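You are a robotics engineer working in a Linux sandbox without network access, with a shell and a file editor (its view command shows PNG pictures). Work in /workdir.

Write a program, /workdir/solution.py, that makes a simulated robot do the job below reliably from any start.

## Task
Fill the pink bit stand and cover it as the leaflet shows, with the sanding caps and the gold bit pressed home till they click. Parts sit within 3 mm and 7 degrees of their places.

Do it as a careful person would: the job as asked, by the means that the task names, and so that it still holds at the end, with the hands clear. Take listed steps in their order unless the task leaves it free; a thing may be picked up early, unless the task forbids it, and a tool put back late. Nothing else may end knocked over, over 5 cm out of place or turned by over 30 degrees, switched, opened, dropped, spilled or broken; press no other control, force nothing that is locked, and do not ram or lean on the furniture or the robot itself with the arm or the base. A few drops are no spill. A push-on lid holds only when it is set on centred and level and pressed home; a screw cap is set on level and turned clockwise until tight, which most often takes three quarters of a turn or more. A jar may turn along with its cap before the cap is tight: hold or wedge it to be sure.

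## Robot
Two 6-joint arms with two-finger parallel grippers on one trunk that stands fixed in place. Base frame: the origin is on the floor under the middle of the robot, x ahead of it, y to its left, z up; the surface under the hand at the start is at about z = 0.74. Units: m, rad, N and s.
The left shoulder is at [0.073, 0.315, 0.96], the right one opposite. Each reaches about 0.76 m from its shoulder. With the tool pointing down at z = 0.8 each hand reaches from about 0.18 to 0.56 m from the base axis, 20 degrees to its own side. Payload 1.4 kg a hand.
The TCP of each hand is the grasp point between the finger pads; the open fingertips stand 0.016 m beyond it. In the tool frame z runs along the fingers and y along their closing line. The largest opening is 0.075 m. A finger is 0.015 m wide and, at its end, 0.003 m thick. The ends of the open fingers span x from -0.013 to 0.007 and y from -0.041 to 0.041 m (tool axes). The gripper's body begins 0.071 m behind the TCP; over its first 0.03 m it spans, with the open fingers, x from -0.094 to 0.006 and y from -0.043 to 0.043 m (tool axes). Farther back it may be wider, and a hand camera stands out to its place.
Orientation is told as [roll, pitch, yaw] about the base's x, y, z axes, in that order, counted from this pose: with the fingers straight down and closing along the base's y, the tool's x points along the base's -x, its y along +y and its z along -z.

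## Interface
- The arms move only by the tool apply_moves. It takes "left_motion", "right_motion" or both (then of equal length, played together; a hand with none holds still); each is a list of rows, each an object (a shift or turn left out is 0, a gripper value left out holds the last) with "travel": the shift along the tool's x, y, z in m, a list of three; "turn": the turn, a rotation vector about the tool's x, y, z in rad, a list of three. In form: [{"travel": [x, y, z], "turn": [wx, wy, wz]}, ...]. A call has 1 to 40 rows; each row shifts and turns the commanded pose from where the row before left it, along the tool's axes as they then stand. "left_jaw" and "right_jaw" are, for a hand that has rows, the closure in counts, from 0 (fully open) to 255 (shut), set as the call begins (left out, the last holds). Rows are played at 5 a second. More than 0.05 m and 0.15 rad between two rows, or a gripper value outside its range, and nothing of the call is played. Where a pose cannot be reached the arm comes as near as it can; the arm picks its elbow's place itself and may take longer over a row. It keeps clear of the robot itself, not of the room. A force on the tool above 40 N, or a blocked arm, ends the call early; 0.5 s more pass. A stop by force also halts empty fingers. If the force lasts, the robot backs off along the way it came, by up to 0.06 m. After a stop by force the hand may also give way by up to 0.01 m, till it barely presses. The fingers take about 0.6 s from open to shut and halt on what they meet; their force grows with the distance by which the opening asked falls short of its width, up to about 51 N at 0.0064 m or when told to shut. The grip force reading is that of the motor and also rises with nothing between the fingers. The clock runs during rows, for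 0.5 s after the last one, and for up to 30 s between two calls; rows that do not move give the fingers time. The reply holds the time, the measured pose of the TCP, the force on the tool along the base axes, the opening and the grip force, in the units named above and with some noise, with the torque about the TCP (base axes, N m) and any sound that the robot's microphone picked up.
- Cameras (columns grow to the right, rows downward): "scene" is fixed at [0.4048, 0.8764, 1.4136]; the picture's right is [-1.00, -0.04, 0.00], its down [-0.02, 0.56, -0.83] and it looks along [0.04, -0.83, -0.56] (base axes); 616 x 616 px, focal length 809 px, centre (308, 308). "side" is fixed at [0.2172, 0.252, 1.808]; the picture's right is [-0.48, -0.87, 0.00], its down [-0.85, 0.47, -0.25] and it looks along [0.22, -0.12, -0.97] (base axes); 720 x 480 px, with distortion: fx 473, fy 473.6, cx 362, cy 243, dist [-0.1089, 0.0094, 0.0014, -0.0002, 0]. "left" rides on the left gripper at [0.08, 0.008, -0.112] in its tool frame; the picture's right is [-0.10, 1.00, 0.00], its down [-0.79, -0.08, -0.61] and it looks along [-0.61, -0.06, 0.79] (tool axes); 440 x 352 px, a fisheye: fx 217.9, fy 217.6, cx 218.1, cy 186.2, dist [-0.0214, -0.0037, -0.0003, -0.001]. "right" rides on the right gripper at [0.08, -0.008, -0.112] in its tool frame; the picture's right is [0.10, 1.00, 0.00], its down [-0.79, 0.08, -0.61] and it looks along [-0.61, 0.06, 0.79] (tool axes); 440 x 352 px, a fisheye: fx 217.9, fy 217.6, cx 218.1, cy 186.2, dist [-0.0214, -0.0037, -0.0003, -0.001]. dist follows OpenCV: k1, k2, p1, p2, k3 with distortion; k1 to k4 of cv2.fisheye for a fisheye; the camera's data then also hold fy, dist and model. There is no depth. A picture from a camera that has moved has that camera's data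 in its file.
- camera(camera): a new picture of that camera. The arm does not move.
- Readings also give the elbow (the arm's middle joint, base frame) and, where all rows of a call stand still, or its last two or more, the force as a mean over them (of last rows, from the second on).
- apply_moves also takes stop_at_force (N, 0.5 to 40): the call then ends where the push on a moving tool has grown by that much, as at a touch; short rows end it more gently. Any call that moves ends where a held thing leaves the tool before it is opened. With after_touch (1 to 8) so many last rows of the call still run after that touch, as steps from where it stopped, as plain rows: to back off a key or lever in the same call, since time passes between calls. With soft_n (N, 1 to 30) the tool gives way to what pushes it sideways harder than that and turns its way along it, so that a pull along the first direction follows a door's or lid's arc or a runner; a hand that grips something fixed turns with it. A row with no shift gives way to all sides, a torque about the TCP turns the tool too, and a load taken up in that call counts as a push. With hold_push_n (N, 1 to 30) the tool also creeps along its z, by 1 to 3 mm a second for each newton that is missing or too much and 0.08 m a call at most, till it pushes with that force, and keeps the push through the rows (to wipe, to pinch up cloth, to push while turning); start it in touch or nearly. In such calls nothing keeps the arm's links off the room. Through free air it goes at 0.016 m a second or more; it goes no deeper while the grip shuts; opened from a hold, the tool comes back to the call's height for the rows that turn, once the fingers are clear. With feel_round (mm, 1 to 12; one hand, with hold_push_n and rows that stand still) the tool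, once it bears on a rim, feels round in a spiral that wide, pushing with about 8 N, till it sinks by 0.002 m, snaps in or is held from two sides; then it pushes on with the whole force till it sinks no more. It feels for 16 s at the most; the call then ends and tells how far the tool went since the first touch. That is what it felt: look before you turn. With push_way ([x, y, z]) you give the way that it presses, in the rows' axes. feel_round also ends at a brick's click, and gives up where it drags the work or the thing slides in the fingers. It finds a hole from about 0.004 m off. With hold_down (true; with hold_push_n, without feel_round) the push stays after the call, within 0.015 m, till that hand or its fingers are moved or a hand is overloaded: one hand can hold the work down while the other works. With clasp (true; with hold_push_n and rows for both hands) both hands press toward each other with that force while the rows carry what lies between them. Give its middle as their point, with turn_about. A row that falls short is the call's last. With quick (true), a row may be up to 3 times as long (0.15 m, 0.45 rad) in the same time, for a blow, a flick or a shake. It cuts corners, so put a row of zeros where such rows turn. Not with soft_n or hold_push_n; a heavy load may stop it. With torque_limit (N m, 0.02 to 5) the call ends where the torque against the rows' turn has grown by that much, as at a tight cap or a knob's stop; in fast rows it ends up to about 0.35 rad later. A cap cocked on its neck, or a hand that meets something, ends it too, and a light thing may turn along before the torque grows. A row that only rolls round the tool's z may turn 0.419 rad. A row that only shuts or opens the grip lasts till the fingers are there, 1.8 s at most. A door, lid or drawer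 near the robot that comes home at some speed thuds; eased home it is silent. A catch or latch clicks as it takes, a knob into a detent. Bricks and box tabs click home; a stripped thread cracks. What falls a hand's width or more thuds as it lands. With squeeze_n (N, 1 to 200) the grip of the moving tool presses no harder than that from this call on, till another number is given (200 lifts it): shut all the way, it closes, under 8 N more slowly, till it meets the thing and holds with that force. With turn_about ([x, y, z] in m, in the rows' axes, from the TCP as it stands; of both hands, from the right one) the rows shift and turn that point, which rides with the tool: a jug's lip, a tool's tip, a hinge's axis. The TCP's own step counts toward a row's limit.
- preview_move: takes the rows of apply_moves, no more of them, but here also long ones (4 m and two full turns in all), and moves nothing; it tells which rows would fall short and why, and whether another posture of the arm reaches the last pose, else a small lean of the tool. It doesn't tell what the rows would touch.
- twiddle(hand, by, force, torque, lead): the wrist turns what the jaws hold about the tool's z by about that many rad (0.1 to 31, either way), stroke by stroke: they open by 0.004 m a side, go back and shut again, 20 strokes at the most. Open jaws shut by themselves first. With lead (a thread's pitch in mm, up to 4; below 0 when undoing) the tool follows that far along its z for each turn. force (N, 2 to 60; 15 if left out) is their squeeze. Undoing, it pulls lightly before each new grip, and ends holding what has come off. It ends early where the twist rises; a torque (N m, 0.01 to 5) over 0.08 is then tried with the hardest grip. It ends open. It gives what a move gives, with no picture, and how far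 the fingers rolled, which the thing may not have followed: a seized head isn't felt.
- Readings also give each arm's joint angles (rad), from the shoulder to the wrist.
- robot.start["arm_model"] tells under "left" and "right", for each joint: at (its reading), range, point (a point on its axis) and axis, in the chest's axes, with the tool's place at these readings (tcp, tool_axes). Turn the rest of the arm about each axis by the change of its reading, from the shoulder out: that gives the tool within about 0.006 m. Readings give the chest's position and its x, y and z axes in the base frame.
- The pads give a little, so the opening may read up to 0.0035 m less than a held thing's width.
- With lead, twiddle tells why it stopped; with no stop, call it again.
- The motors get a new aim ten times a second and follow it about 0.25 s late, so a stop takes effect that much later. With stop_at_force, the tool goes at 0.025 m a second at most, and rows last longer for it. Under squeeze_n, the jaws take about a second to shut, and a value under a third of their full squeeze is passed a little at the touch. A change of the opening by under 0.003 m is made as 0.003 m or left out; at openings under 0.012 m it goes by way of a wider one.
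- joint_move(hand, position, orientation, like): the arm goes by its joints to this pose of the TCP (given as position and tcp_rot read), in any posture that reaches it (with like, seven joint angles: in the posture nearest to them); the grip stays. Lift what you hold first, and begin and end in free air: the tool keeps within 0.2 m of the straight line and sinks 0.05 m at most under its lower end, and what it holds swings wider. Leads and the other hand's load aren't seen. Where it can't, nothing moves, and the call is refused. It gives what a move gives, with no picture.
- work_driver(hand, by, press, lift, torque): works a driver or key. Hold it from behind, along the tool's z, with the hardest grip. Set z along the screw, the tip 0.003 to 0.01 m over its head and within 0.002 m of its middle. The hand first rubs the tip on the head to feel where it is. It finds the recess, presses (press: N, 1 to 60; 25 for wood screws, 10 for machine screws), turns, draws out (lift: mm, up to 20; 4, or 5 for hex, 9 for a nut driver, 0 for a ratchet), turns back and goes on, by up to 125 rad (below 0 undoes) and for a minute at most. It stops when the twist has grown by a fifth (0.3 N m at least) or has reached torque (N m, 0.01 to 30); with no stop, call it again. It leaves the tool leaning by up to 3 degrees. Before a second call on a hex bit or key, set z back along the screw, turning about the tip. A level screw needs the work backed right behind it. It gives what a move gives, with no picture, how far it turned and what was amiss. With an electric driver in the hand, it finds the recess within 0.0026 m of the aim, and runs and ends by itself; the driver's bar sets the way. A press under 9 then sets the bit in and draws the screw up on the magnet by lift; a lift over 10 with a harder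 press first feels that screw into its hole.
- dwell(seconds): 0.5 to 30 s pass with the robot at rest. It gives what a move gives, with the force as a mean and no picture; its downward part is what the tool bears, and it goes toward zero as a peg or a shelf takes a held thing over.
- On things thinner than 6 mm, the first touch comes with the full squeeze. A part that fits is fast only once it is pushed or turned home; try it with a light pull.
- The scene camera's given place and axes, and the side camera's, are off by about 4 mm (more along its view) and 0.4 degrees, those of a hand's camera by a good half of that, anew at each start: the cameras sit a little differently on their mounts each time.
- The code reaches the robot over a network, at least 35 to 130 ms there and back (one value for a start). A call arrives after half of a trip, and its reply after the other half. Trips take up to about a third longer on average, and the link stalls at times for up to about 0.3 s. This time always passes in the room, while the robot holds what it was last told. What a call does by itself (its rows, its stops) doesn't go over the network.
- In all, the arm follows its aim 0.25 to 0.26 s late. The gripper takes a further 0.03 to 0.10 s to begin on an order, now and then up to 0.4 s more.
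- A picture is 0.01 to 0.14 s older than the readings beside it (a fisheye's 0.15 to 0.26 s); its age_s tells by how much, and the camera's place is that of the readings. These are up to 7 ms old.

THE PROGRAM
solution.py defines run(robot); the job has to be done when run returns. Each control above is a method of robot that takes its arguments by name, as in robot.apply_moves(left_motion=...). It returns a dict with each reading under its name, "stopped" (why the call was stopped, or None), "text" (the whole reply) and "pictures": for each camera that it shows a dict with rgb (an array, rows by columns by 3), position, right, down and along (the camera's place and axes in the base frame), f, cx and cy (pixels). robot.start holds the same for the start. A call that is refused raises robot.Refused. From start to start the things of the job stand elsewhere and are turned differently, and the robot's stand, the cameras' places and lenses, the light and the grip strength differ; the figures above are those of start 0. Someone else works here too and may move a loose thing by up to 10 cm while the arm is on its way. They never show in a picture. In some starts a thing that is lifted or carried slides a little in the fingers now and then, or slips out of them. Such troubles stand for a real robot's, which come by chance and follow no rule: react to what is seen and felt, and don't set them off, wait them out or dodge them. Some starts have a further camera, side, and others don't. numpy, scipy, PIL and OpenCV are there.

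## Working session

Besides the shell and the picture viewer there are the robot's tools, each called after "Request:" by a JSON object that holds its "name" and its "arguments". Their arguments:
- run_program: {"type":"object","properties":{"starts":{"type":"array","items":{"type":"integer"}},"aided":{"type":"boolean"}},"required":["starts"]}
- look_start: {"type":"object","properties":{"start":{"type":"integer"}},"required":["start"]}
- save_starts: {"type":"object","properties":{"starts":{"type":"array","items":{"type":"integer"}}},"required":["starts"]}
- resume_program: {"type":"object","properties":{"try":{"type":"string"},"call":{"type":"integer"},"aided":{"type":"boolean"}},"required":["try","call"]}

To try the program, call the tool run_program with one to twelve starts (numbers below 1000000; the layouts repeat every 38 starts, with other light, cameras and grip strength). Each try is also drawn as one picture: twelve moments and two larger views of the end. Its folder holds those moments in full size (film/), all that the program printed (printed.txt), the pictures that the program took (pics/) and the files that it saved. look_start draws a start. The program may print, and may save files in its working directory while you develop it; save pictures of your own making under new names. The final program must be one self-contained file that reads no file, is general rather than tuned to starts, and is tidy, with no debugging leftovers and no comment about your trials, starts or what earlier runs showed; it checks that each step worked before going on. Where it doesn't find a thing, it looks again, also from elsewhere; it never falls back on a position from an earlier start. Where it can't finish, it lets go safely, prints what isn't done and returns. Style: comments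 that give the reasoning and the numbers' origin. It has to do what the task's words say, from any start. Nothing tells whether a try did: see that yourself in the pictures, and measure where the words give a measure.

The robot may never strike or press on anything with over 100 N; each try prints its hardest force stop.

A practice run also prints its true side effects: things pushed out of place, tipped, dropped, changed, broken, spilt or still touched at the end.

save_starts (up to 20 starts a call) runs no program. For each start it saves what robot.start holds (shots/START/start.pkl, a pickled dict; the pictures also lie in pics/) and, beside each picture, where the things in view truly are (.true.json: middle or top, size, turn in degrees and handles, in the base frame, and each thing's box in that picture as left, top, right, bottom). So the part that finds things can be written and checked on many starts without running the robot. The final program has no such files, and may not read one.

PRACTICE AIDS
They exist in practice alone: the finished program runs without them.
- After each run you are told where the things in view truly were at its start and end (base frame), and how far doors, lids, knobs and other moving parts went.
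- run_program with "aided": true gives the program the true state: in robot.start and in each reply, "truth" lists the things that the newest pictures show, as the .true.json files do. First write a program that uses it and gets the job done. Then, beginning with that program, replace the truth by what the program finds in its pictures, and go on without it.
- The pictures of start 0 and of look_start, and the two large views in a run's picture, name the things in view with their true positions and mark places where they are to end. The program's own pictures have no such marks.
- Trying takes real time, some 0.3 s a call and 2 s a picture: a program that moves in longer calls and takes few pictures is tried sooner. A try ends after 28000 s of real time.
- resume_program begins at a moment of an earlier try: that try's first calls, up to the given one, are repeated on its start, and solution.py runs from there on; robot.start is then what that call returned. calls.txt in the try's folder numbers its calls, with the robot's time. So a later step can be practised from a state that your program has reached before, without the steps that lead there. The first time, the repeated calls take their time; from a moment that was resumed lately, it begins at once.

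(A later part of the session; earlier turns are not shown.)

```bash
cd /workdir/src; cat e_room.py f_rig.py
```

```text
from d_track import *


# ---------------------------------------------------------------- keeping clear

def tool_axes(azimuth, tilt, roll=0.0):
    """Tool orientations: pointing down, then swung by tilt toward the azimuth with the camera's side
    low (a negative tilt leans back, with the fingers' flare low), then rolled out of that plane."""
    azimuth, tilt, roll = np.broadcast_arrays(azimuth, tilt, roll)
    return spin(2, azimuth) @ spin(0, roll) @ spin(1, -tilt) @ frame(DOWN_POSE)


def placed(turns, points, origin=(0, 0, 0)):
    """Poses with these orientations whose point origin (tool frame) lies at the points."""
    M = np.array(turns)
    M[..., :3, 3] = points - M[..., :3, :3] @ np.asarray(origin, float)
    return M


def inverse_all(poses):
    M = np.zeros_like(poses)
    M[..., :3, :3], M[..., 3, 3] = np.swapaxes(poses[..., :3, :3], -1, -2), 1
    M[..., :3, 3] = -(poses[..., None, :3, 3] @ poses[..., :3, :3])[..., 0, :]
    return M


def carry_all(poses, points):
    return points @ np.swapaxes(poses[..., :3, :3], -1, -2) + poses[..., None, :3, 3]


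def bearing(hand, point):
    """Azimuth of a point from a hand's shoulder."""
    d = point - SHOULDER[hand]
    return np.arctan2(d[1], d[0])


def box_balls(box, step=6 * MM):
    """Points along a box's upper edges, which a flat side of the hand may meet between its own points."""
    (x0, y0, _), (x1, y1, z) = box.low, box.high
    p = [(x, y, z) for x in np.arange(x0, x1, step) for y in (y0, y1)]
    p += [(x, y, z) for y in np.arange(y0, y1, step) for x in (x0, x1)]
    return np.c_[carry(box.M, p), np.zeros(len(p))]


class Room:
    """Obstacles above the table: boxes, and balls as rows of x, y, z and radius."""

    def __init__(self, boxes=(), balls=()):
        self.boxes = list(boxes)
        self.balls = np.concatenate([np.zeros((0, 4)), *balls])

    def near(self, point, reach):
        return Room([box for box in self.boxes if box.distance(point) < reach],
                    [self.balls[norm(self.balls[:, :3] - point) < reach]])

    def distance(self, points):
        d = np.full(points.shape[:-1], 1.0)
        for box in self.boxes:
            d = np.minimum(d, box.distance(points))
        if len(self.balls):
            d = np.minimum(d, (norm(points[..., None, :] - self.balls[:, :3]) - self.balls[:, 3]).min(-1))
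        return d

    def clearance(self, poses, opening, enough=0.03):
        """Least distance of a hand in each pose from the obstacles, counted up to enough."""
        least, opening = np.full(len(poses), enough), np.broadcast_to(opening, len(poses))
        if self.boxes:
            points = carry_all(poses, hand_points(opening))
            tops = [box.corners()[:, 2].max() + enough for box in self.boxes]
            pose, k = np.nonzero(points[..., 2] < max(tops))
            points = points[pose, k]
            for box, top in zip(self.boxes, tops):
                low = points[:, 2] < top
                np.minimum.at(least, pose[low], box.distance(points[low]))
        # Most balls are plainly beyond the fingertips or beside the fingers.
        p = self.balls[:, :3] @ poses[:, :3, :3] - poses[:, None, :3, 3] @ poses[:, :3, :3]
        reach, back = enough + self.balls[:, 3], TIP - p[..., 2]
        pose, k = np.nonzero((back > -reach) & (np.abs(p[..., 1]) < opening[:, None] / 2 + 0.6 * back + 2 * reach))
        np.minimum.at(least, pose, hand_distance(p[pose, k], opening[pose]) - self.balls[k, 3])
        return least


def height_of_hand(poses, opening):
    """Height of a hand's lowest point over the table."""
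    up = poses[:, 2, :3]
    return (up @ SHUT_HAND.T + (up * np.reshape(opening, (-1, 1))) @ HAND_SPREAD.T).min(1) + poses[:, 2, 3] - TABLE


def arm_balls(arm, q):
    """Balls that enclose an arm from its elbow to the fingertips, for many postures."""
    frames = arm.chain(q, arm.true_links)
    elbow, wrist, yaw = (frames[i][..., :3, 3] for i in (2, 3, 4))
    links = np.stack([elbow + t * (wrist - elbow) for t in (0, 0.25, 0.5, 0.75, 1)] + [yaw], -2)
    centres = np.concatenate([links, carry_all(frames[-1], HAND_BALLS[:, :3])], -2)
    radii = np.r_[[0.055] * 6, HAND_BALLS[:, 3]]
    return np.concatenate([centres, np.broadcast_to(radii[:, None], centres.shape[:-1] + (1,))], -1)


def ball_gap(a, b):
    return (norm(a[..., :, None, :3] - b[..., None, :, :3]) - a[..., :, None, 3] - b[..., None, :, 3]).min((-1, -2))
from e_room import *


# ---------------------------------------------------------------- moving and looking

class Setback(Exception):
    """A step did not work; the job takes stock and tries again."""


NO_LOAD = np.zeros((0, 4))
# Out at the side, where a hand is in nobody's way.
PARKED = {hand: placed(tool_axes(side * 10 * DEG, 20 * DEG), np.array([0.25, side * 0.44, 0.96]))
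          for hand, side in (("left", 1), ("right", -1))}
TRAVEL_ROOM = 0.02                 # the tool cuts corners by about this much at full speed


def hand_clouds(pose, opening):
    """A hand as convex pieces: each finger in two (its flare is hollow), then the boxes."""
    points = hand_points(opening)
    fingers, boxes = points[:-27 * len(HAND_BOXES)], points[-27 * len(HAND_BOXES):]
    pieces = [fingers[(side * fingers[:, 1] > 0) & part]
              for side in (-1, 1) for part in (fingers[:, 2] > -0.034, fingers[:, 2] < -0.03)]
    return [carry(pose, p) for p in pieces + np.split(boxes, len(HAND_BOXES))]


def ball_cloud(balls):
    corners = unit(np.array(np.meshgrid(*[(-1, 0, 1)] * 3)).reshape(3, -1).T)
    return (balls[:, None, :3] + balls[:, None, 3:] * corners).reshape(-1, 3)


def within_reach(path):
    """The first part of a path, up to where a joint nears its limit."""
    return path[:max(np.cumprod(leeway(path) > 0.02).sum(), 1)]


class Rig:
    """Both arms. Poses are true ones, in the world's frame; only the rows go by the motors' readings."""

    def __init__(self, robot):
        self.robot, self.reply = robot, robot.start
        self.tracker = Tracker()
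        self.arms = self.tracker.arms
        self.aim = {hand: reading_pose(self.reply, hand) for hand in HANDS}     # what is commanded
        self.q = {hand: self.arms[hand].read_angles(self.aim[hand]) for hand in HANDS}
        self.gain = {hand: np.ones(3) for hand in HANDS}
        self.clicks = 0                    # how many have been heard
        for hand in HANDS:
            self.arms[hand].mount = inverse(self.aim[hand]) @ View(hand, robot.start["pictures"][hand]).told
        self.tracker.apply(0)

    def pose(self, hand):
        return self.arms[hand].pose(self.q[hand])

    def opening(self, hand):
        return max(round(self.reply[hand + "_opening"], 4), 1e-4)

    def play(self, hand, postures, hold=1, jaw=None, **options):
        """Command the postures, one to a row, and stay at the last one for some more rows."""
        poses = list(self.arms[hand].read_pose(np.array(postures))) if len(postures) else []
        poses += (poses or [self.aim[hand]])[-1:] * hold
        if jaw is not None:
            options[hand + "_jaw"] = int(round(255 * (1 - min(jaw / WIDE_OPEN, 1))))
        for first in range(0, len(poses), 40):
            chain = [self.aim[hand]] + poses[first:first + 40]
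            steps = [twist(inverse(a) @ b) for a, b in zip(chain, chain[1:])]
            rows = [{"travel": s[:3].tolist(), "turn": s[3:].tolist()} for s in steps]
            try:
                self.reply = self.robot.apply_moves(**{hand + "_motion": rows}, **options)
            except self.robot.Refused as refusal:
                raise Setback(f"a move was refused: {refusal}")
            self.aim[hand] = chain[-1]
            self.clicks += sum(line.startswith("heard") and ("snap" in line or "click" in line)
                               for line in self.reply["text"].splitlines())
            for h in HANDS:
                q = self.arms[h].read_angles(reading_pose(self.reply, h))
                self.tracker.joints_turned(h, q - self.q[h])
                self.q[h] = q
            trouble = self.reply["stopped"] or ("out of reach" in self.reply["text"] and "out of reach")
            if trouble:                      # the robot then goes on from where it is
                self.aim[hand] = reading_pose(self.reply, hand)
                raise Setback(f"the {hand} arm stopped: {trouble}")

    def push(self, hand):
        """The upward force on the tool; the joints' friction is in it."""
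        return self.reply[hand + "_contact_force"][2]

    def jaws(self, hand, opening, **options):
        self.play(hand, [], hold=3, jaw=opening, **options)

    def follow(self, hand, path, pace=0.04, **options):
        """Play a finely drawn path, slowly at both ends. What the command is ahead of the arm (its
        sag and friction) is kept, so that the tool does not jump at the start."""
        arm = self.arms[hand]
        path = path + arm.read_angles(self.aim[hand]) - self.q[hand]
        poses = arm.read_pose(path)
        # A row may hold 0.05 m and 0.15 rad, so a radian counts as a third of a metre.
        way = np.cumsum([0] + [max(d, a / 3) for d, a in map(gap, poses, poses[1:])])
        marks = [0]
        while marks[-1] < way[-1] or len(marks) < 2:
            marks.append(marks[-1] + min(pace, 0.01 + 0.8 * marks[-1], 0.005 + 0.6 * (way[-1] - marks[-1])))
        self.play(hand, np.stack([np.interp(marks[1:], way, joint) for joint in path.T], 1), **options)

    def straight(self, hand, start, goal):
        """Postures along the straight line between two poses."""
        d, a = gap(start, goal)
        steps = np.linspace(0, 1, int(max(d / 0.01, a / 0.05)) + 2)
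        return self.arms[hand].angles(np.array([blend(start, goal, t) for t in steps]))

    def move(self, hand, step, pace=0.02, **options):
        """Shift the tool in a straight line. It keeps the orientation that the soft wrist gives it."""
        path = self.straight(hand, self.pose(hand), shifted(self.pose(hand), step))
        if leeway(path).min() < 0:
            raise Setback("a straight move is out of reach")
        self.follow(hand, path, pace, **options)

    def bring(self, hand, origin, goal, pace=0.02):
        """Take a point of the tool straight to a place."""
        self.move(hand, goal - carry(self.pose(hand), origin), pace)

    def rise(self, hand, height):
        """Go straight up, as far as the arm can."""
        path = self.straight(hand, self.pose(hand), shifted(self.pose(hand), UP * height))
        self.follow(hand, within_reach(path), 0.02)

    def settle(self, hand, origin, goal, within=0.7 * MM, tries=4):
        """Correct until a point of the tool is at the goal; returns what is still missing. Friction
        leaves some 0.6 mm at random after each move, so a full correction would only chase that."""
        for left in range(tries, -1, -1):
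            miss = goal - carry(self.pose(hand), origin)
            if norm(miss) < within or not left:
                return miss
            step = 0.8 * miss * min(1, 0.012 / norm(miss))
            self.play(hand, [self.arms[hand].read_angles(shifted(self.aim[hand], step))], hold=0)

    def align(self, hand, goal, origin):
        """Go to a pose nearby, correcting the tool's turn as well as the place of a point of it."""
        for _ in range(4):
            self.follow(hand, self.straight(hand, self.pose(hand), goal), 0.015, hold=0)
            if gap(self.pose(hand), goal)[1] < 0.25 * DEG:
                break
        self.settle(hand, origin, carry(goal, origin), 0.5 * MM)

    def room_for(self, hand, postures, room, opening, load=NO_LOAD):
        """Least distance of the hand and its load (balls in the tool's frame) from anything."""
        poses = self.arms[hand].pose(postures)
        other = arm_balls(self.arms[OTHER[hand]], self.q[OTHER[hand]])
        least = [room.clearance(poses, opening), height_of_hand(poses, opening),
                 ball_gap(arm_balls(self.arms[hand], postures), other)]
        if len(load):
            centres = carry_all(poses, load[:, :3])
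            least.append((np.minimum(room.distance(centres), centres[..., 2] - TABLE) - load[:, 3]).min(1))
        return np.min(least, 0)

    def travel(self, hand, goal, room, load=NO_LOAD, jaw=None):
        """Go to a pose by the joints: directly if that is clear, else over the top or by the side."""
        arm, start = self.arms[hand], self.pose(hand)
        opening = round(max(self.opening(hand), jaw or 0), 3)
        routes = []
        for via in ([], [arm.angles(PARKED[hand])]):
            for lift in (0, 0.03, 0.06, 0.1, 0.15):
                up, down = (within_reach(self.straight(hand, M, shifted(M, UP * np.clip(0.98 - M[2, 3], 0, lift))))
                            for M in (start, goal))
                corners = [up[-1], *via, down[-1]]
                legs = [np.linspace(a, b, int(np.abs(b - a).max() / 0.04) + 2) for a, b in zip(corners, corners[1:])]
                path = np.concatenate([up, *legs, down[::-1]])
                clear = self.room_for(hand, path, room, opening, load)
                way = np.r_[0, np.cumsum(norm(np.diff(arm.pose(path)[:, :3, 3], axis=0)))]
                wanted = np.minimum(np.minimum(clear[0] + way / 4, clear[-1] + (way[-1] - way) / 4), TRAVEL_ROOM)
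                routes.append(((clear - wanted).min() - 0.02 * len(via), path))
                if (clear - wanted).min() > -2 * MM:
                    return self.follow(hand, path, jaw=jaw, hold=2)
        short, path = max(routes, key=lambda route: route[0])
        if short < -0.8 * TRAVEL_ROOM:
            raise Setback("no clear way for the " + hand + " hand")
        self.follow(hand, path, pace=0.02, jaw=jaw, hold=2)

    def viewpoints(self, hand, target, room, distances):
        """Clear poses from which a hand's camera sees a point above its fingers: (poses, sight lines)."""
        arm = self.arms[hand]
        azimuth, tilt, distance = (a.ravel() for a in np.meshgrid(
            bearing(hand, target) + np.arange(-120, 121, 15) * DEG, np.arange(-35, 61, 12) * DEG, distances))
        # The nearer the point, the higher in the picture it has to be for the fingers to pass over it.
        rise = np.interp(distance, (0.13, 0.2), (36 * DEG, 22 * DEG))
        sight = np.stack([0 * rise, -np.sin(rise), np.cos(rise)], 1) * distance[:, None] @ arm.true_mount[:3, :3].T
        turns = tool_axes(azimuth, tilt)
        sight = np.einsum("nij,nj->ni", turns[:, :3, :3], sight)
        poses = placed(turns, target - sight, arm.true_mount[:3, 3])
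        q = arm.angles(poses)
        good = (leeway(q) > 0.12) & (poses[:, 0, 3] > 0.2)
        good[good] = self.room_for(hand, q[good], room, round(self.opening(hand), 3)) > 0.022
        return poses[good], sight[good]

    def picture(self, hand):
        """A picture of a hand's camera, less its own fingers."""
        view = View(hand, self.robot.camera(camera=hand)["pictures"][hand])
        if self.opening(hand) > WIDE_OPEN - MM:
            self.tracker.see_fingers(view, hand, self.q[hand])
        view.pose = self.tracker.camera(hand, self.q[hand])
        view = view.without(hand_clouds(self.pose(hand), self.opening(hand))[:6], 1)
        self.gain[hand] = view.balance(self.gain[hand])
        return view

    def look(self, hand, marks, covers=()):
        """Take a picture and learn from the landmarks in it. covers are clouds of things that hide them."""
        view, other = self.picture(hand), OTHER[hand]
        links = arm_balls(self.arms[other], self.q[other])[:6]
        view = view.without(hand_clouds(self.pose(other), self.opening(other)) + [ball_cloud(links)], 4)
        bare = view.without(covers, 2)
        view.marks = [name for name in marks if self.tracker.follow(bare, hand, self.q[hand], name)]
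        view.pose = self.tracker.camera(hand, self.q[hand])
        return view
```

```bash
cd /workdir/src; cat g_parts.py i_gauge.py
```

```text
from f_rig import *


# ---------------------------------------------------------------- colours
# Medians from balanced pictures. The first six are what the parts are seen against.

PALETTE = {"wood": (161, 131, 99), "shaded wood": (84, 65, 46), "tray": (72, 77, 80), "shaded tray": (38, 40, 40),
           "stand": (118, 85, 90), "shaded stand": (112, 68, 76), "orange": (171, 82, 29), "blue": (34, 61, 121),
           "green": (44, 103, 53), "yellow": (165, 136, 40), "pink": (158, 89, 109), "white": (171, 160, 154),
           "purple": (63, 40, 78), "red": (124, 38, 36), "cap": (97, 62, 47), "mandrel": (34, 31, 33),
           "gold": (89, 63, 24)}
COLOURS = list(PALETTE)
BACKGROUNDS = 6


def hue_and_light(rgb):
    """Two log ratios, which shading leaves alone, and the log brightness. The 8 tames dark noise."""
    r, g, b = np.moveaxis(np.log(np.asarray(rgb, np.float32) + 8), -1, 0)
    return r - g + 1j * (b - g), np.log(np.mean(rgb, -1, dtype=np.float32) + 8)


def colour_chances(rgb, behind):
    """For each pixel the chance of each colour of the palette; the rest is for none of them. The
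    tray's and the stand's colours count only where behind says that these may show, and shade is
    far likelier on a wall."""
    hue, light = (a[..., None] for a in hue_and_light(rgb))
    centre, level = hue_and_light(list(PALETTE.values()))
    off = (hue - centre) * np.conj(centre) / np.abs(centre)
    # Noise is some 2 grey levels; gloss and blur mostly make a colour paler, not different.
    sideways = 0.025 + 2 * np.exp(-light) + 0.05 * np.abs(centre)
    paler = sideways + 0.12 * np.abs(centre)
    misfit = (off.real / paler) ** 2 + (off.imag / sideways) ** 2 + ((light - level) / 0.42) ** 2
    likely = (1 + misfit / 8) ** -6 / (sideways * paler)
    for colour in ("tray", "stand"):
        likely[..., COLOURS.index(colour)] *= behind[colour]
        likely[..., COLOURS.index("shaded " + colour)] *= behind[colour] * (1 + 5 * behind["wall"])
    return likely / (likely.sum(-1, keepdims=True) + 0.5)


# ---------------------------------------------------------------- the small parts

SHANK, SHANK_RADIUS = 25 * MM, 1.2 * MM
OUTLINE_POINTS, OUTLINE_STEPS = 24, 46


def outlines(profile):
    """A head's silhouette at each angle between its axis and the sight line, as complex numbers (real
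    part toward the top): evenly spaced points and their outward normals."""
    table = []
    for slant in np.linspace(0, np.pi / 2, OUTLINE_STEPS):
        ring = circle(32)[:, :2] * (np.cos(slant), 1)
        points = np.concatenate([ring * r + (z * np.sin(slant), 0) for z, r in profile])
        hull = cv2.convexHull(points.astype(np.float32))[:, 0] @ np.array([1, 1j])
        hull = np.r_[hull, hull[:1]]
        way = np.r_[0, np.cumsum(np.abs(np.diff(hull)))]
        at = np.arange(OUTLINE_POINTS) * way[-1] / OUTLINE_POINTS
        before, here, after = (np.interp((at + d) % way[-1], way, hull) for d in (-0.7 * MM, 0, 0.7 * MM))
        table.append((here, -1j * (after - before) / np.abs(after - before)))
    return np.array(table, np.complex64)


class Part:
    """A bit, a cap or the handpiece. Its place is that of its head's middle, and its axis runs from foot
    to top. The profile has rows of height over the foot and radius; below it a bit has its shank."""

    def __init__(self, name, profile, waist=None):
        self.name, self.colour = name, name.split()[-1]
        self.profile = np.array(profile) * MM
        self.is_cap, self.is_bit = self.colour == "cap", self.profile[0, 0] > 0
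        self.length, self.radius = self.profile.max(0)
        self.middle = (self.profile[0, 0] + self.length) / 2
        self.waist = waist or self.profile[:2, 0].mean() + 3 * MM * self.is_cap      # where it is best held
        self.outlines = outlines(self.profile - (self.middle, 0))
        # Balls along the axis that fill it: offsets from the middle, and radii.
        z = np.linspace(self.profile[0, 0] + 0.6 * self.radius, self.length - 0.7 * self.radius,
                        4 if self.length < 0.06 else 12)
        shank = [(s, SHANK_RADIUS) for s in np.arange(SHANK_RADIUS, SHANK, 4 * MM) if self.is_bit]
        self.beads = np.r_[np.c_[z, np.interp(z, *self.profile.T)], np.reshape(shank, (-1, 2))] - (self.middle, 0)
        # Points on it with which it may rest on something, from the middle.
        rings = [np.c_[r * np.array([(1, 0), (0, 1), (-1, 0), (0, -1)]), [z] * 4] for z, r in self.profile]
        self.skin = np.concatenate(rings + [[(0, 0, z)] for z, _ in shank]) - UP * self.middle
        # Its radius at every millimetre of its height, for the pads. A mandrel has a steel collar.
        self.heights = np.arange(0.5 * MM, self.length, MM)
        self.radii = np.interp(self.heights, *self.profile.T, left=SHANK_RADIUS)
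        if self.colour == "mandrel":
            self.radii[(self.heights > SHANK) & (self.heights < self.profile[0, 0])] = self.radius + 1.2 * MM
        self.centre = self.axis = None                 # None while it is held or lost
        self.last = None                               # where to begin looking for it then

    def point(self, height):
        return self.centre + (height - self.middle) * self.axis

    def frame(self):
        """A frame at its foot, with z along it and y level."""
        level = unit(cross(UP, self.axis) + 1e-9 * EY)
        return frame(np.stack([cross(level, self.axis), level, self.axis], 1), self.point(0))

    def put(self, M):
        self.centre, self.axis = carry(M, UP * self.middle), M[:3, 2]

    def lose(self, near):
        self.last, self.centre, self.axis = near, None, None

    def come_to_rest(self, boxes):
        """Take out a small error in height: it stands or lies on the table, a box or a hole's floor."""
        skin = carry(self.frame(), self.skin + UP * self.middle)
        floor = np.full(len(skin), TABLE)
        for box in boxes:
            top = box.corners()[:, 2].max()
            over = box.distance(skin * (1, 1, 0) + UP * (top - 3 * MM)) < -1.5 * MM
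            floor[over] = np.maximum(floor[over], top - HOLE_DEPTH * (skin[over, 2].min(initial=1) < top - 7 * MM))
        gap = (skin[:, 2] - floor).min()
        if abs(gap) < 2.5 * MM:
            self.centre = self.centre - gap * UP

    def balls(self, M=None):
        M = self.frame() if M is None else M
        return np.c_[carry(M, (self.beads[:, :1] + self.middle) * UP), self.beads[:, 1]]


def make_parts():
    """Profiles in mm, measured from close pictures. The order is the leaflet's."""
    drum = [(25, 6), (42, 6)]
    bullet = [(25, 6), (34, 6), (40, 4.7), (44, 2.9), (47, 0.8)]
    dome = [(25, 6), (37, 6), (40.3, 4.6), (42, 2)]
    profiles = {"orange": drum, "blue": bullet, "green": dome, "yellow": drum, "pink": bullet, "white": dome,
                "small mandrel": [(27.5, 3.3), (36, 3.3), (39, 1.8)],
                "medium mandrel": [(27.5, 4.7), (39.5, 4.7), (43, 2.6)],
                "large mandrel": [(27.5, 6.2), (44, 6.2), (48, 3.5)],
                "small cap": [(0, 4.8), (13, 4.8), (14.6, 3.3)],
                "medium cap": [(0, 6.3), (16.7, 6.3), (19, 4.2)],
                "large cap": [(0, 7.8), (21, 7.8), (24, 5.3)],
                "purple": [(29, 6), (43, 6)],
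                "red": [(24.5, 6.5), (34.5, 6.5), (38.7, 5.2), (41, 2.5)],
                "gold": [(25, 3.3), (38, 3.3), (40, 2)]}
    parts = {name: Part(name, profile) for name, profile in profiles.items()}
    return dict(parts, handpiece=Part("handpiece", [(0, 9.7), (76, 9.7), (92, 6), (93, 5), (106, 5)], 62 * MM))


def backdrop(boxes, eye, points):
    """For an image of points: how far along the sight lines the nearest box is met (1 = at the
    point), and where the tray, the stand and an upright wall of theirs may show."""
    depth = np.full(points.shape[:2], 9, np.float32)
    behind = {colour: np.zeros(depth.shape, np.uint8) for colour in ("tray", "stand")}
    wall = np.zeros(depth.shape, np.uint8)
    for box in boxes:
        entry = box.entry(eye, points)
        nearer = entry < depth
        depth[nearer] = entry[nearer]
        wall[nearer] = box.local(eye + depth[nearer, None] * (points[nearer] - eye))[:, 2] < box.high[2] - 0.2 * MM
        if box.colour:
            behind[box.colour] |= cv2.dilate(np.uint8(entry < np.inf), np.ones((7, 7), np.uint8))
    behind["wall"] = cv2.dilate(wall, np.ones((3, 3), np.uint8))
    return depth, behind


def colour_peaks(views, boxes, colour, low, high, count):
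    """The places between two corners at which the views agree on a small patch of a colour."""
    step = 2.5 * MM
    cells = np.stack(np.meshgrid(*(np.arange(a, b, step, np.float32) for a, b in zip(low, high)), indexing="ij"), -1)
    votes, weight = np.zeros((2,) + cells.shape[:3], np.float32)
    for view in views:
        if "colours" not in view.shared:
            pixels = view.eye + view.rays(np.stack(np.indices(view.free.shape)[::-1], -1))
            depth, behind = backdrop(boxes, view.eye, pixels)
            chances = colour_chances(cv2.GaussianBlur(view.rgb, (0, 0), 0.7), behind)
            seen = np.where(chances.max(-1) > 0.4, chances.argmax(-1), -1)
            view.shared["colours"] = np.dstack([seen, depth]).astype(np.float32)
        if view.shared.get("region") != (*low, *high):
            uv, distance = view.project(cells), norm(cells - view.eye)
            seen, depth = np.moveaxis(view.read(uv, view.shared["colours"], cv2.INTER_NEAREST), -1, 0)
            w = (distance < depth) * view.shows(uv) * np.minimum(0.2 / distance, 1.2) ** 2
            view.shared.update(region=(*low, *high), cells=(seen.astype(np.int8), w.astype(np.float32)))
        seen, w = view.shared["cells"]
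        weight += w
        votes += w * (seen == COLOURS.index(colour))
    share = votes / (weight + 0.5)
    # A head stands out from what is round it; a wall of the same colour does not.
    score = ndimage.gaussian_filter(share, 0.9) - ndimage.gaussian_filter(share, (4, 4, 0))
    top = np.argwhere((score == ndimage.maximum_filter(score, 7)) & (score > 0.1))
    top = top[np.argsort(-score[tuple(top.T)])][:count]
    return [(score[tuple(i)], cells[tuple(i)].astype(float)) for i in top]


class Patches:
    """What some views show round one point, each redrawn as by a plain camera that looks straight at
    it. Places in a patch are complex numbers."""
    HALF, PITCH = 64, 0.7 * MM

    def __init__(self, views, point, colour, boxes, balls, most=6):
        steps = np.arange(-self.HALF, self.HALF + 1) * self.PITCH
        near = slice(self.HALF - 14, self.HALF + 15)
        self.boxes = [box for box in boxes if box.distance(point) < 0.08]
        self.balls = balls[norm(balls[:, :3] - point) < 0.05]
        found = []
        for view in views:
            if not view.shows(view.project(point + 8 * MM * np.r_[np.eye(3), -np.eye(3)])).any():
                continue
            sight, distance = unit(point - view.eye), norm(point - view.eye)
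            axes = np.array([*across(sight), sight])
            plane = point + steps[None, :, None] * axes[0] + steps[:, None, None] * axes[1]
            uv = view.project(plane)
            depth, behind = backdrop(self.boxes, view.eye, plane)
            depth *= distance * view.shows(uv)
            worth = np.mean(depth[near, near] > distance - 3 * MM) * min(0.17 / distance, 1.2) ** 2
            found.append((worth, view, axes, distance, uv, depth, behind))
        found = [f for f in sorted(found, key=lambda f: -f[0])[:most] if f[0] > 0.02]
        self.views = [f[1] for f in found]
        self.axes = np.reshape([f[2] for f in found], (-1, 3, 3))
        self.eyes = np.reshape([view.eye for view in self.views], (-1, 3))
        distance = np.array([f[3] for f in found])
        self.focal, self.weight = distance / self.PITCH, np.minimum(0.17 / distance, 1.2) ** 2
        self.origin = self.HALF + 1j * (self.HALF + len(steps) * np.arange(len(found)))
        if found:
            rgb = np.concatenate([f[1].read(f[4], how=cv2.INTER_CUBIC) for f in found]).clip(0)
            depth = np.concatenate([f[5] for f in found]).astype(np.float32)
            behind = {name: np.concatenate([f[6][name] for f in found]) for name in behind}
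            chances = colour_chances(cv2.GaussianBlur(rgb, (0, 0), 0.6), behind)
            # Another part's colour may lie in front of this one, so it tells less against it.
            own = chances[..., COLOURS.index(colour)]
            evidence = 1.3 * own - 0.3 - 0.7 * chances[..., :BACKGROUNDS].sum(-1)
            self.head = np.dstack([cv2.GaussianBlur(evidence.astype(np.float32), (0, 0), 0.8), depth])
            self.shank, self.wall = np.dstack([np.log(rgb + 20), depth]), behind["wall"].astype(np.float32)

    def project(self, points):
        """Places and depths of points (..., 3) in all patches (..., patches)."""
        c = np.einsum("vij,...j->...vi", self.axes, points) - np.einsum("vij,vj->vi", self.axes, self.eyes)
        return self.origin + self.focal * (c[..., 0] + 1j * c[..., 1]) / c[..., 2], c[..., 2]

    def read(self, image, places):
        uv = np.ascontiguousarray(places, np.complex64).view(np.float32).reshape(len(places), -1, 2)
        return cv2.remap(image, uv, None, cv2.INTER_LINEAR).reshape(places.shape + (-1,))

    def judge(self, part, centres, axes):
        """For each pose: the head's contrast summed over the views, the shank's (for a cap: its
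        mouth's), and how much of the head's outline is in sight."""
        at, depth = self.project(centres)
        run = self.project(centres + MM * axes)[0] - at + 1e-9
        scale = self.focal / depth
        sine, along = np.minimum(np.abs(run) / (MM * scale), 1), scale * run / np.abs(run)
        table = part.outlines[np.round(np.arcsin(sine) / (np.pi / 2) * (OUTLINE_STEPS - 1)).astype(int)]
        rim, normal = (table[:, :, k] * along[..., None].astype(np.complex64) for k in (0, 1))
        offsets = np.array([-2.2, -0.8, 0.8, 2.2], np.float32) * np.float32(MM)
        got = self.read(self.head, (at[..., None] + rim)[..., None] + normal[..., None] * offsets)
        shows = got[..., 1:3, 1] > depth[..., None, None] - 0.6 * part.radius
        shows = shows[..., 0] & shows[..., 1]
        contrast = (got[..., 0] @ np.array([0.2, 0.3, -0.3, -0.2], np.float32) - 0.3) * shows
        head, visible = contrast.mean(2) @ self.weight, shows.mean(2) @ self.weight

        if part.is_cap:              # the open end has a dark hollow, and the closed one has none
            near = np.where(np.sum(axes[:, None] * (centres[:, None] - self.eyes), -1) > 0, -1, 1)
            end = at + near * part.middle * sine * along
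            cosine = np.sqrt(1 - sine * sine)
            spots = 0.5 * part.radius * np.r_[0, np.exp(1j * np.arange(6) * np.pi / 3)]
            spots = end[..., None] + (spots.real * cosine[..., None] + 1j * spots.imag) * along[..., None]
            wall = (at - near * 0.5 * part.radius * cosine * along)[..., None] + 0.5j * part.radius * along[..., None] * [-1, 0, 1]
            got, body = self.read(self.shank, spots), self.read(self.shank, wall)[..., :3].mean((-1, -2))
            hollow = np.clip((body - np.sort(got[..., :3].mean(-1), -1)[..., 1] - 0.35) / 0.3, -1, 1)
            shows = (got[..., 0, 3] > depth - part.length) * (cosine > 0.4) * (sine > 0.3)
            return head, 0.12 * (-near * hollow * shows) @ self.weight, visible

        # A shank mirrors the room and has no colour of its own: it is a line unlike both its sides.
        # It ends at the foot, which tells it from the long lines that edges and shadows make.
        heights = np.r_[-8, -4, 2:23:4] * MM - part.middle
        place, deep = self.project(centres[:, None] + heights[:, None] * axes[:, None])
        got = self.read(self.shank, place[..., None] + 1j * along[:, None, :, None] * np.array([-2.4, 0, 2.4]) * MM)
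        sides = [np.abs(got[..., 1, :3] - got[..., k, :3]) @ np.ones(3, np.float32) / 3 for k in (0, 2)]
        shows = (got[..., 1, 3] > deep - MM) & (got[..., 0, 3] > 0) & (got[..., 2, 3] > 0)
        darker = got[..., 1, 1] < np.minimum(got[..., 0, 1], got[..., 2, 1])
        shows &= ~(darker & (self.read(self.wall, place)[..., 0] > 0.5))       # a low wall is a dark line, too
        shows &= np.abs(heights)[:, None] * sine[:, None] > -table[:, None, :, 0].real.min(-1) + 1.5 * MM
        line = (np.tanh(np.minimum(*sides) / 0.2) - np.r_[0, 0, [0.35] * 6][:, None]) * np.r_[-1, -1, [1.3] * 6][:, None]
        return head, ((line * shows).mean(1) * sine) @ self.weight, visible


def unrest(part, centres, axes, boxes, balls):
    """What speaks against poses of a part at rest: it is sunk into the table, a box or another part,
    it floats, or it is neither flat nor upright. An upright bit's shank may be in a hole."""
    level = unit(cross(axes, UP + 1e-6 * EX))
    points = centres[:, None] + part.skin @ np.stack([cross(axes, level), level, axes], 1)
    clear = np.min([points[..., 2] - TABLE] + [box.distance(points) for box in boxes], 0)
    shank = ~part.skin[:, :2].any(1)
    in_hole = (axes[:, 2] > 0.9) & np.any(shank & (clear < -2 * MM), 1)
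    gap = np.where(in_hole[:, None] & shank, points[..., 2] - (TABLE + TRAY_TOP - HOLE_DEPTH), clear).min(1)
    lean = np.arccos(np.clip(np.abs(axes[:, 2]), 0, 1))
    askew = np.minimum(np.minimum(lean, np.pi / 2 - lean) / (15 * DEG), 1)
    beads = centres[:, None] + part.beads[:, :1] * axes[:, None]
    overlap = part.beads[:, 1:] + balls[:, 3] - norm(beads[:, :, None] - balls[:, :3])
    return (np.maximum(-gap - MM, 0) / (20 * MM) + np.clip(overlap.max((1, 2), initial=0) / (25 * MM) - 0.03, 0, 0.2)
            + np.clip((gap - MM) / (60 * MM), 0, 0.08) + 0.03 * askew
            + (axes[:, 2] < -0.8) * (0.02 if part.is_cap else 0.1) - 0.06 * in_hole)


class Fit:
    """The best pose of a part in some patches, found by breeding: the best poses of each round have
    children that differ from them by less and less."""

    def __init__(self, part, patches, centre, axis, shift, turn):
        self.centre, self.axis = centre, axis
        self.score, self.quality, self.line, self.visible, self.merit = -1, 0, 0, 0, 0
        if not patches.views:
            return
        wide, total = turn > 0.5, patches.weight.sum()
        centres, axes = np.array([centre]), np.array([axis])
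        rounds = 11 if wide else 7
        for k, (ds, dt) in enumerate(zip(np.geomspace(shift, 0.12 * MM, rounds), np.geomspace(turn, 0.012, rounds))):
            n = (900 if k == 0 else 360) if wide else 200
            parent = np.arange(n) % len(centres)
            size = RANDOM.uniform(0.3, 1.3, (n, 1))
            new = unit(axes[parent] + size * dt * RANDOM.normal(size=(n, 3)))
            if wide and k == 0:
                new[::2] = unit(new[::2] * (1, 1, 0.05))
            if wide and k < 7:                           # a head alone hardly tells its ends apart
                new[RANDOM.random(n) < 0.3] *= -1
            centres = np.r_[centres, centres[parent] + size * ds * RANDOM.normal(size=(n, 3))]
            axes = np.r_[axes, new]
            head, line, visible = patches.judge(part, centres, axes)
            score = (head + 0.6 * line) / total - unrest(part, centres, axes, patches.boxes, patches.balls)
            best = np.argsort(-score)[:max((40 if wide else 24) - 4 * k, 6)]
            centres, axes = centres[best], axes[best]
        i = best[0]
        self.centre, self.axis, self.score, self.visible = centres[0], axes[0], score[i], visible[i]
        self.quality, self.line = head[i] / (visible[i] + 0.1) + 0.3, line[i] / total
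        self.merit = self.score * total / (0.7 * visible[i] + 0.3 * total + 0.05) + 0.3
from h_plan import *


# ---------------------------------------------------------------- a part in the fingers
# The pads centre a part between them, but where it sits along and across them, and at what slant,
# only a look from the side tells. One hand shows it to the other over the bare end of the table.

GAUGE_POINT = np.array([0.29, 0, 0.92])
# The fingers' side view (mm, x and z in the tool's frame), a mean over many such pictures.
STRAIGHT_SIDE = np.array([(6.5, 8), (6.5, -30)]) * MM
FLARE_SIDE = np.array([(-14.0, 6), (-16, 4), (-23, -4), (-30, -12), (-37.6, -20)]) * MM


def gauge_poses(arms, hand):
    """Poses of the hand that shows and the hand that looks, whose camera sights along the closing line."""
    side = 1 if hand == "left" else -1
    showing = placed(tool_axes(0, 35 * DEG, -side * 50 * DEG), GAUGE_POINT, (0.008, 0, 0.014))
    eye = GAUGE_POINT + 0.125 * showing[:3, 1] * np.sign(showing[2, 1])
    looking = placed(tool_axes(-side * 30 * DEG, -32 * DEG, side * 35 * DEG), eye, arms[OTHER[hand]].true_mount[:3, 3])
    return showing, looking


def finger_sides(eye, opening):
    """Outline of both fingers from the side: at each height, the outermost of their four edges."""
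    edges = []
    for corners, outward in ((STRAIGHT_SIDE, EX), (FLARE_SIDE, -EX)):
        z = np.linspace(corners[0, 1], corners[-1, 1], 21)
        x, y = np.interp(-z, -corners[:, 1], corners[:, 0]), opening / 2 + np.interp(z, FINGER_Z, FINGER_THICK)
        four = np.array([np.stack([x, v + 0 * z, z], 1) for v in (-y, -opening / 2, opening / 2, y)])
        tangent = unit(np.gradient(four[1], axis=0))
        normal = unit(cross(tangent, four[1] - eye))
        normal *= np.sign(normal @ outward)[:, None]
        outermost = np.sum(unit(four - eye) * normal, -1).argmax(0)
        edges.append(Edges(four[outermost, np.arange(len(z))], tangent, normal, -LIGHT))
    return Edges(*Edges.join(edges).fields()[:4])


def part_sides(part, eye):
    """Outline of a part (in its own frame, as is the eye) that is seen from the side, against wood."""
    sideways = unit(cross(UP, eye))
    nearward = cross(sideways, UP)
    steel = part.heights < part.profile[0, 0]
    weight = np.where(steel[:, None], -LIGHT, unit(np.array(PALETTE.get(part.colour, WOOD / 2)) - WOOD))
    slope = np.gradient(part.radii, part.heights)
    even = np.abs(slope) < 0.7
    edges = [Edges(part.heights[:, None] * UP + side * part.radii[:, None] * sideways,
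                   unit(UP + side * slope[:, None] * sideways), side * sideways, weight).only(even) for side in (-1, 1)]
    # Of the foot's circle the half shows that lies outermost as the eye sees it.
    c = np.linspace(-0.6, 0.6, 9)[:, None]
    foot = part.radii[0] * (c * sideways - np.sign(eye[2]) * np.sqrt(1 - c * c) * -nearward)
    return Edges.join([Edges(*Edges.join(edges).fields()[:4]), Edges(foot, sideways, -UP, weight[0])])


def side_view(view, tool, opening):
    """The other hand's picture less the fingers, with its pose in their frame; None if they are not found."""
    view = view.seen_from(tool)
    fingers = finger_sides(view.eye, opening)
    shift, _ = best_shift(view, fingers, 22)
    middle = fingers.point.mean(0)
    first = view.rays(view.project(middle) + shift) * norm(middle - view.eye) + view.eye - middle
    spread = np.diag([5 * MM, 3 * MM, 5 * MM, 0.012, 0.03, 0.012]) ** 2
    motion, _, agreeing = register(view, fingers, spread, np.r_[first, 0, 0, 0], 5)
    if agreeing < 0.55 * len(fingers.point):
        return None
    view = view.seen_from(motion).without(hand_clouds(np.eye(4), opening)[:4], 2)
    view.shared = {}
    return view


def gauge(view, part, expected):
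    """How much of a held part's outline is found in a side view, and its frame in the tool's frame.
    It may have slid, swung about the middle of the grip, or been taken the other way round."""
    turned = expected @ frame(rot(EY * np.pi), UP * 2 * part.middle)
    pivot, tries = np.array([0, 0, 0.008]), []
    for start, doubt in ((expected, 0), (turned, 20)):
        for swing in np.arange(-42, 43, 3) * DEG:
            M = frame(rot(EY * swing), pivot) @ frame(None, -pivot) @ start
            local = view.seen_from(M)
            shift, votes = best_shift(local, part_sides(part, local.eye), 14)
            ray = view.rays(view.project(M[:3, 3]) + shift)
            tries.append((votes - 6 * abs(swing) - doubt, frame(M[:3, :3], view.eye - ray * view.eye[1] / ray[1])))
    M = max(tries, key=lambda t: t[0])[1]
    local = view.seen_from(M)
    edges = part_sides(part, local.eye)
    in_plane = np.kron(np.eye(2), M[:3, :3].T) * [1.5 * MM, 1e-5, 1.5 * MM, 1e-4, 0.06, 1e-4]
    motion, _, agreeing = register(local, edges, in_plane @ in_plane.T, reach=5)
    seen = local.shows(local.project(carry(motion, edges.point))).sum()
    return agreeing / (seen + 3), M @ motion
```

```bash
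cd /workdir/src; cat h_plan.py
```

```text
from g_parts import *


# ---------------------------------------------------------------- planning a grasp
# Each way to do a step gets a risk, a rough chance of trouble, and the least risky is taken.
# A bit that lies flat can be carried straight to its hole only if it happens to point the right
# way: the hand has to lean back by 35 degrees to take it and forward by 55 to stand it up. Any other
# is first laid out on the bare end of the table, pointing that way.

SPINS = np.arange(0, 360, 10) * DEG
SLANTS = np.arange(-35, 66, 5) * DEG       # those at which a hand can hold a part upright
THUMB = np.array([0.0018, 0, TIP])         # the middle of the shut fingertips
LET_GO = 6 * MM                            # the jaws open by this much to release a part


class Plan:
    """A hand at a pose, open by so much, round a part of that width whose frame in the tool's is held."""

    def __init__(self, risk=np.inf, hand=None, pose=None, opening=None, held=None, width=None):
        self.risk, self.hand, self.pose, self.opening, self.held, self.width = risk, hand, pose, opening, held, width


def held_frames(slant, skew, height, x, depth):
    """Frames of a part in the tool's. slant is the angle from the fingers' direction to its foot, toward
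    the camera, and skew its angle to the pads; the point at that height of its axis is at (x, 0, depth)."""
    M = spin(1, slant + np.pi) @ spin(0, skew)
    M[..., :3, 3] = np.stack(np.broadcast_arrays(x, 0, depth), -1) - np.asarray(height)[..., None] * M[..., :3, 2]
    return M


def slant_of(held):
    return np.arctan2(-held[..., 0, 2], -held[..., 2, 2])


def nearness(clearance):
    """Risk of passing a thing this closely, when place and motion are each good to a millimetre."""
    return np.where(clearance > 0, 0.25 * np.exp(-np.maximum(clearance, 0) / (1.4 * MM)), 0.25 - clearance / (12 * MM))


def pose_risks(arm, poses, opening, fixed, loose, lifts=(0,)):
    """Risk of having a hand in each pose, and at some heights over it, among things that give way
    and things that do not. What cannot be done at all has a risk over 1, which grows with the fault."""
    opening = np.broadcast_to(opening, len(poses))
    height = height_of_hand(poses, opening)
    risk = 0.15 * nearness(height) + np.maximum(-height, 0) / (3 * MM) + 8 * np.maximum(poses[:, 2, 2] + 0.42, 0)
    hopeful = risk < 3
    risk[~hopeful] += 2
    at = np.flatnonzero(hopeful)
    raised = np.repeat(poses[None, at], len(lifts), 0)
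    raised[..., 2, 3] += np.array(lifts)[:, None]
    free = leeway(arm.angles(raised[::max(len(lifts) - 1, 1)], 1)).min(0)
    risk[at] += 0.04 * np.exp(-np.maximum(free, 0) / 0.15) + 10 * np.clip(0.07 - free, 0, 0.2)
    at, raised = at[free > -0.1], raised[:, free > -0.1]
    hard, soft = (room.clearance(raised.reshape(-1, 4, 4), np.tile(opening[at], len(lifts)), 0.008)
                  .reshape(len(lifts), -1).min(0) for room in (fixed, loose))
    risk[at] += 0.7 * nearness(hard) + np.maximum(-hard, 0) / (4 * MM) + nearness(soft)
    return risk


def way_down(part):
    """Heights over a grasp or a goal at which the hand is checked; from the last it is clear of the part."""
    return np.array([0, 0.15, 0.35, 0.65, 1]) * max(0.034, 0.65 * part.length)


def grip_risks(part, slant, skew, height, x, depth):
    """How surely the pads close on a part: (risk, its frame once they have squared it, its width)."""
    by_ends = np.abs(skew) > 55 * DEG
    held = held_frames(slant, np.sign(skew) * by_ends * np.pi / 2, height, x, depth)
    inside = within_pad(carry_all(held, part.heights[:, None] * UP))
    # The pads may meet what lies up to 1.5 mm outside them, and can count on what is as far inside.
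    radius = np.where(inside > -1.5 * MM, part.radii, 0).max(1)
    inside = np.where(part.radii > radius[:, None] - 0.4 * MM, inside, -0.01)
    length, deepest = np.clip(inside / (1.5 * MM), 0, 1).sum(1), inside.max(1)
    balls = part.balls(np.eye(4))
    fouled = (balls[:, 3] - finger_distance(carry_all(held, balls[:, :3]), 2 * radius[:, None] + MM)).max(1)
    by_sides = 0.2 * np.exp(-length / 3) + np.maximum(fouled, 0) / (4 * MM) + 0.03 * (radius < 2 * MM) + 0.22 * skew ** 2
    ends = within_pad(carry_all(held_frames(slant, skew, height, x, depth), np.outer([0, part.length], UP))).min(1)
    deepest = np.where(by_ends, ends, deepest)
    risk = np.where(by_ends, (0.04 if part.is_cap else 0.14) + 0.3 * (np.abs(skew) - np.pi / 2) ** 2, by_sides)
    risk += 0.35 * np.exp(-np.maximum(deepest, 0) / (1.3 * MM)) + np.maximum(-deepest, 0) / (3 * MM)
    held[by_ends, 1, 3] = -held[by_ends, 1, 2] * part.length / 2
    return risk, held, np.where(by_ends, part.length, 2 * radius)


def goal_plan(arm, goal, held, width, fixed, loose, lifts):
    """Poses and risks, for every turn about its axis, of bringing a part in some holds to its goal."""
    poses = goal @ spin(2, SPINS) @ inverse_all(held)[..., None, :, :]
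    fixed, loose = fixed.near(goal[:3, 3], 0.3), loose.near(goal[:3, 3], 0.3)
    risks = pose_risks(arm, poses.reshape(-1, 4, 4), width + LET_GO, fixed, loose, lifts)
    return poses, risks.reshape(poses.shape[:-2])


def goal_risks(arm, part, goal, fixed, loose):
    """What each slant risks at the goal. The more a hand leans, the more it slips sideways as it pushes."""
    held = held_frames(SLANTS, 0 * SLANTS, part.waist + 0 * SLANTS, 0, 0.011)
    risks = goal_plan(arm, goal, held, 2 * part.radius, fixed, loose, way_down(part)[::4])[1]
    return risks.min(1) + 0.04 * SLANTS ** 2


def laying_rise(slant):
    """The least angle at which a part held at this slant can be let go over the table."""
    middle = np.where(slant > 0, 100 * DEG, -80 * DEG)
    return np.maximum(np.abs(slant - middle) - 45 * DEG, 0)


def breed(risks_of, genes, low, high, scale):
    """The least risky genes within bounds: the best of each round have children that differ from them
    by less and less."""
    for k, size in enumerate(np.geomspace(1, 0.1, 9)):
        risks = risks_of(genes)
        order = np.argsort(risks)[:max(40 - 6 * k, 5)]
        shape = (170, len(scale))
        changes = size * scale * RANDOM.normal(size=shape) * (RANDOM.random(shape) < 0.6)
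        genes = np.r_[genes[order], np.clip(np.resize(genes[order], shape) + changes, low, high)]
    return risks[order[0]], genes[:1]


def hopeful(arm, poses, most=600):
    """Most poses drawn at random are plainly out of the question; these are the numbers of the best."""
    keep = np.flatnonzero((poses[:, 2, 2] < -0.42) & (height_of_hand(poses, 0.02) > -5 * MM))
    return keep[np.argsort(-np.minimum(leeway(arm.angles(poses[keep], 1)), 0.07), kind="stable")[:most]]


def best_grasp(arm, hand, part, onward, fixed, loose, tried=()):
    """The least risky way for a hand to take a part. onward gives what each slant risks at the goal;
    with None the part is only to be laid down elsewhere. tried are poses that failed."""
    M = part.frame()
    fixed, loose = fixed.near(part.centre, 0.22), loose.near(part.centre, 0.22)

    def poses_of(genes):
        return M @ spin(2, genes[:, 5]) @ inverse_all(held_frames(*genes[:, :5].T))

    def risks_of(genes):
        slant, skew, poses = genes[:, 0], genes[:, 1], poses_of(genes)
        risk, held, width = grip_risks(part, *genes[:, :5].T)
        risk += pose_risks(arm, poses, np.minimum(width + genes[:, 6], WIDE_OPEN), fixed, loose, way_down(part))
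        if onward is None:
            risk += 0.12 * laying_rise(slant_of(held)) * (np.abs(skew) < 55 * DEG)
        else:                              # its foot has to stand out, and the head must not swing
            risk += np.interp(slant, SLANTS, onward) + (width < 3 * MM)
            risk += 0.1 * np.clip(1 + within_pad(held[:, :3, 3]) / (4 * MM), 0, 3)
        for pose in tried:
            risk += 0.1 * np.exp(-np.abs(poses - pose)[:, :3].reshape(len(poses), -1).sum(1) / 0.8)
        return risk

    # Genes: slant, skew, height, x, depth, turn about the part's axis, and what the jaws open beyond it.
    low = np.array([-4, -np.pi / 2, 2 * MM, -6 * MM, 3 * MM, -4, 4 * MM])
    high = np.array([4, np.pi / 2, part.length - 2 * MM, 5 * MM, 15.5 * MM, 4, 24 * MM])
    if onward is not None:
        low[:3] = SLANTS[0], 0, max(part.profile[0, 0] + 2 * MM, part.waist - 10 * MM)
        high[:3] = SLANTS[-1], 0, min(high[2], part.waist + 10 * MM)
    genes = RANDOM.uniform(low, high, (5000, 7))
    genes[:, 3:5] = RANDOM.uniform((-1 * MM, 10 * MM), (3 * MM, 14 * MM), (len(genes), 2))
    if onward is None:
        genes[::3, 1] *= 0.2
        genes[1::3, 1:3] = np.c_[np.sign(genes[1::3, 1]) * np.pi / 2, 0 * genes[1::3, 1] + part.length / 2]
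    genes = genes[hopeful(arm, poses_of(genes))]
    if not len(genes):
        return Plan()
    risk, best = breed(risks_of, genes, low, high, np.array([0.2, 0.2, 3 * MM, 1.5 * MM, 1.5 * MM, 0.2, 4 * MM]))
    _, held, width = grip_risks(part, *best[:, :5].T)
    return Plan(risk, hand, poses_of(best)[0], min(width[0] + best[0, 6], WIDE_OPEN), held[0], width[0])


def hand_room(arm, pose):
    """A shut hand and its arm as obstacles for the other, with a margin for the errors of both arms."""
    fingers = np.c_[carry(pose, SHUT_HAND), np.where(SHUT_HAND[:, 2] > -0.01, 4 * MM, 8 * MM)]
    return Room([Box(box.low - 0.016, box.high + 0.016, None, pose) for box in HAND_BOXES],
                [fingers, arm_balls(arm, arm.angles(pose))[:6]])


def best_pin(arm, hand, tray, part, fixed, loose):
    """How shut fingertips can hold the tray down while the other hand pulls a bit out of it."""
    base, block = TRAY_BOXES
    bit = carry(inverse(tray), part.centre)[:2]
    # The other hand needs a funnel of room over the bit, leaning toward its own shoulder.
    up = np.arange(0, 0.16, 0.012)[:, None]
    lean = unit((SHOULDER[OTHER[hand]] - SHOULDER[hand]) / 0.6 + 3 * UP)
    funnel = Room([], [np.c_[part.centre + up * lean, 8 * MM + 0.5 * up]])

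    def poses_of(genes):
        x, y, azimuth, tilt, roll = genes.T
        poses = placed(tool_axes(azimuth, tilt) @ spin(2, roll), carry(tray, np.c_[x, y, 0 * x]), THUMB)
        poses[:, 2, 3] += TRAY_TOP + 4 * MM - (carry_all(poses, SHUT_HAND[:12])[..., 2].min(1) - TABLE)
        return poses

    def risks_of(genes):
        poses, away = poses_of(genes), genes[:, :2] - bit
        # The tray would tip about the edge beyond the fingertips, which have the shorter lever.
        lever = (np.where(away > 0, base.high[:2], base.low[:2]) - genes[:, :2]) / (away + 1e-9)
        return (pose_risks(arm, poses, 0, fixed, loose, (0, 0.008, 0.02, 0.04)) + 0.1 / lever.min(1)
                + 0.05 * genes[:, 3] ** 2 + 10 * (0.015 - funnel.clearance(poses, 0, 0.015)))

    # Genes: x and y on the tray, azimuth, tilt, and the roll about the fingers.
    ahead = bearing(hand, part.centre)
    low = np.r_[block.low[:2] + 9 * MM, ahead - 1.2, 0, -2]
    high = np.r_[block.high[:2] - 9 * MM, ahead + 1.2, 62 * DEG, 2]
    genes = RANDOM.uniform(low, high, (6000, 5))
    genes = genes[hopeful(arm, poses_of(genes))]
    risk, best = breed(risks_of, genes, low, high, np.array([8 * MM, 8 * MM, 0.15, 0.08, 0.2]))
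    return Plan(risk, hand, poses_of(best)[0], 0)


def lying_frames(part, places, headings, rise):
    """Frames of a part with its middle over the places, rising by an angle, just clear of the table."""
    turns = spin(2, headings) @ spin(1, np.pi / 2 - rise)
    middles = places + UP * (0.8 * MM - (part.skin @ turns[0, 2, :3]).min())
    return placed(np.tile(turns, (len(places), 1, 1)), np.repeat(middles, len(turns), 0), UP * part.middle)


def best_lay(arms, grasp, part, onward, fixed, loose):
    """Where to lay a held part so that a hand can take it leaning back: (plan, the part's frame).
    onward gives, by hand, what that risks at the goal."""
    side = 1 if grasp.hand == "left" else -1
    places = grid([0.27, 0.31, 0.35], side * np.arange(-0.1, 0.46, 0.05), TABLE).reshape(-1, 3)
    headings = np.arange(0, 360, 20) * DEG
    flat = lying_frames(part, places, headings, 0)
    leaning = flat @ inverse(held_frames(55 * DEG, 0, part.waist, 0, 0.0135))
    later = np.min([risk + pose_risks(arms[hand], leaning, 0.025, fixed, loose) for hand, risk in onward.items()], 0)
    # It should lie well apart from all else, so that it is easy to see and may roll a little.
    beads = carry_all(flat, part.balls(np.eye(4))[:, :3])
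    later = np.minimum(later, 1) + 0.3 * np.exp(-np.minimum(fixed.distance(beads), loose.distance(beads)).min(1) / 0.025)
    order = np.argsort(later + 0.03 * RANDOM.random(len(later)))[:100]
    best, opening = (Plan(), None), min(grasp.width + LET_GO, WIDE_OPEN)
    for rise in np.array([0, 25, -25, 50, -50]) * DEG:           # let go at an angle, it falls over by itself
        if 0.12 * abs(rise) + later[order].min() < best[0].risk:
            frames = lying_frames(part, places, headings, rise)[order]
            poses = (frames[:, None] @ spin(2, SPINS) @ inverse(grasp.held)).reshape(-1, 4, 4)
            drop = np.maximum(1.5 * MM - height_of_hand(poses, opening), 0)
            poses[:, 2, 3] += drop
            risks = pose_risks(arms[grasp.hand], poses, opening, fixed, loose) + drop / (80 * MM) + 0.12 * abs(rise)
            risks += np.repeat(later[order], len(SPINS))
            i = risks.argmin()
            if risks[i] < best[0].risk:
                best = Plan(risks[i], grasp.hand, poses[i], opening, grasp.held, grasp.width), frames[i // len(SPINS)]
    return best
```

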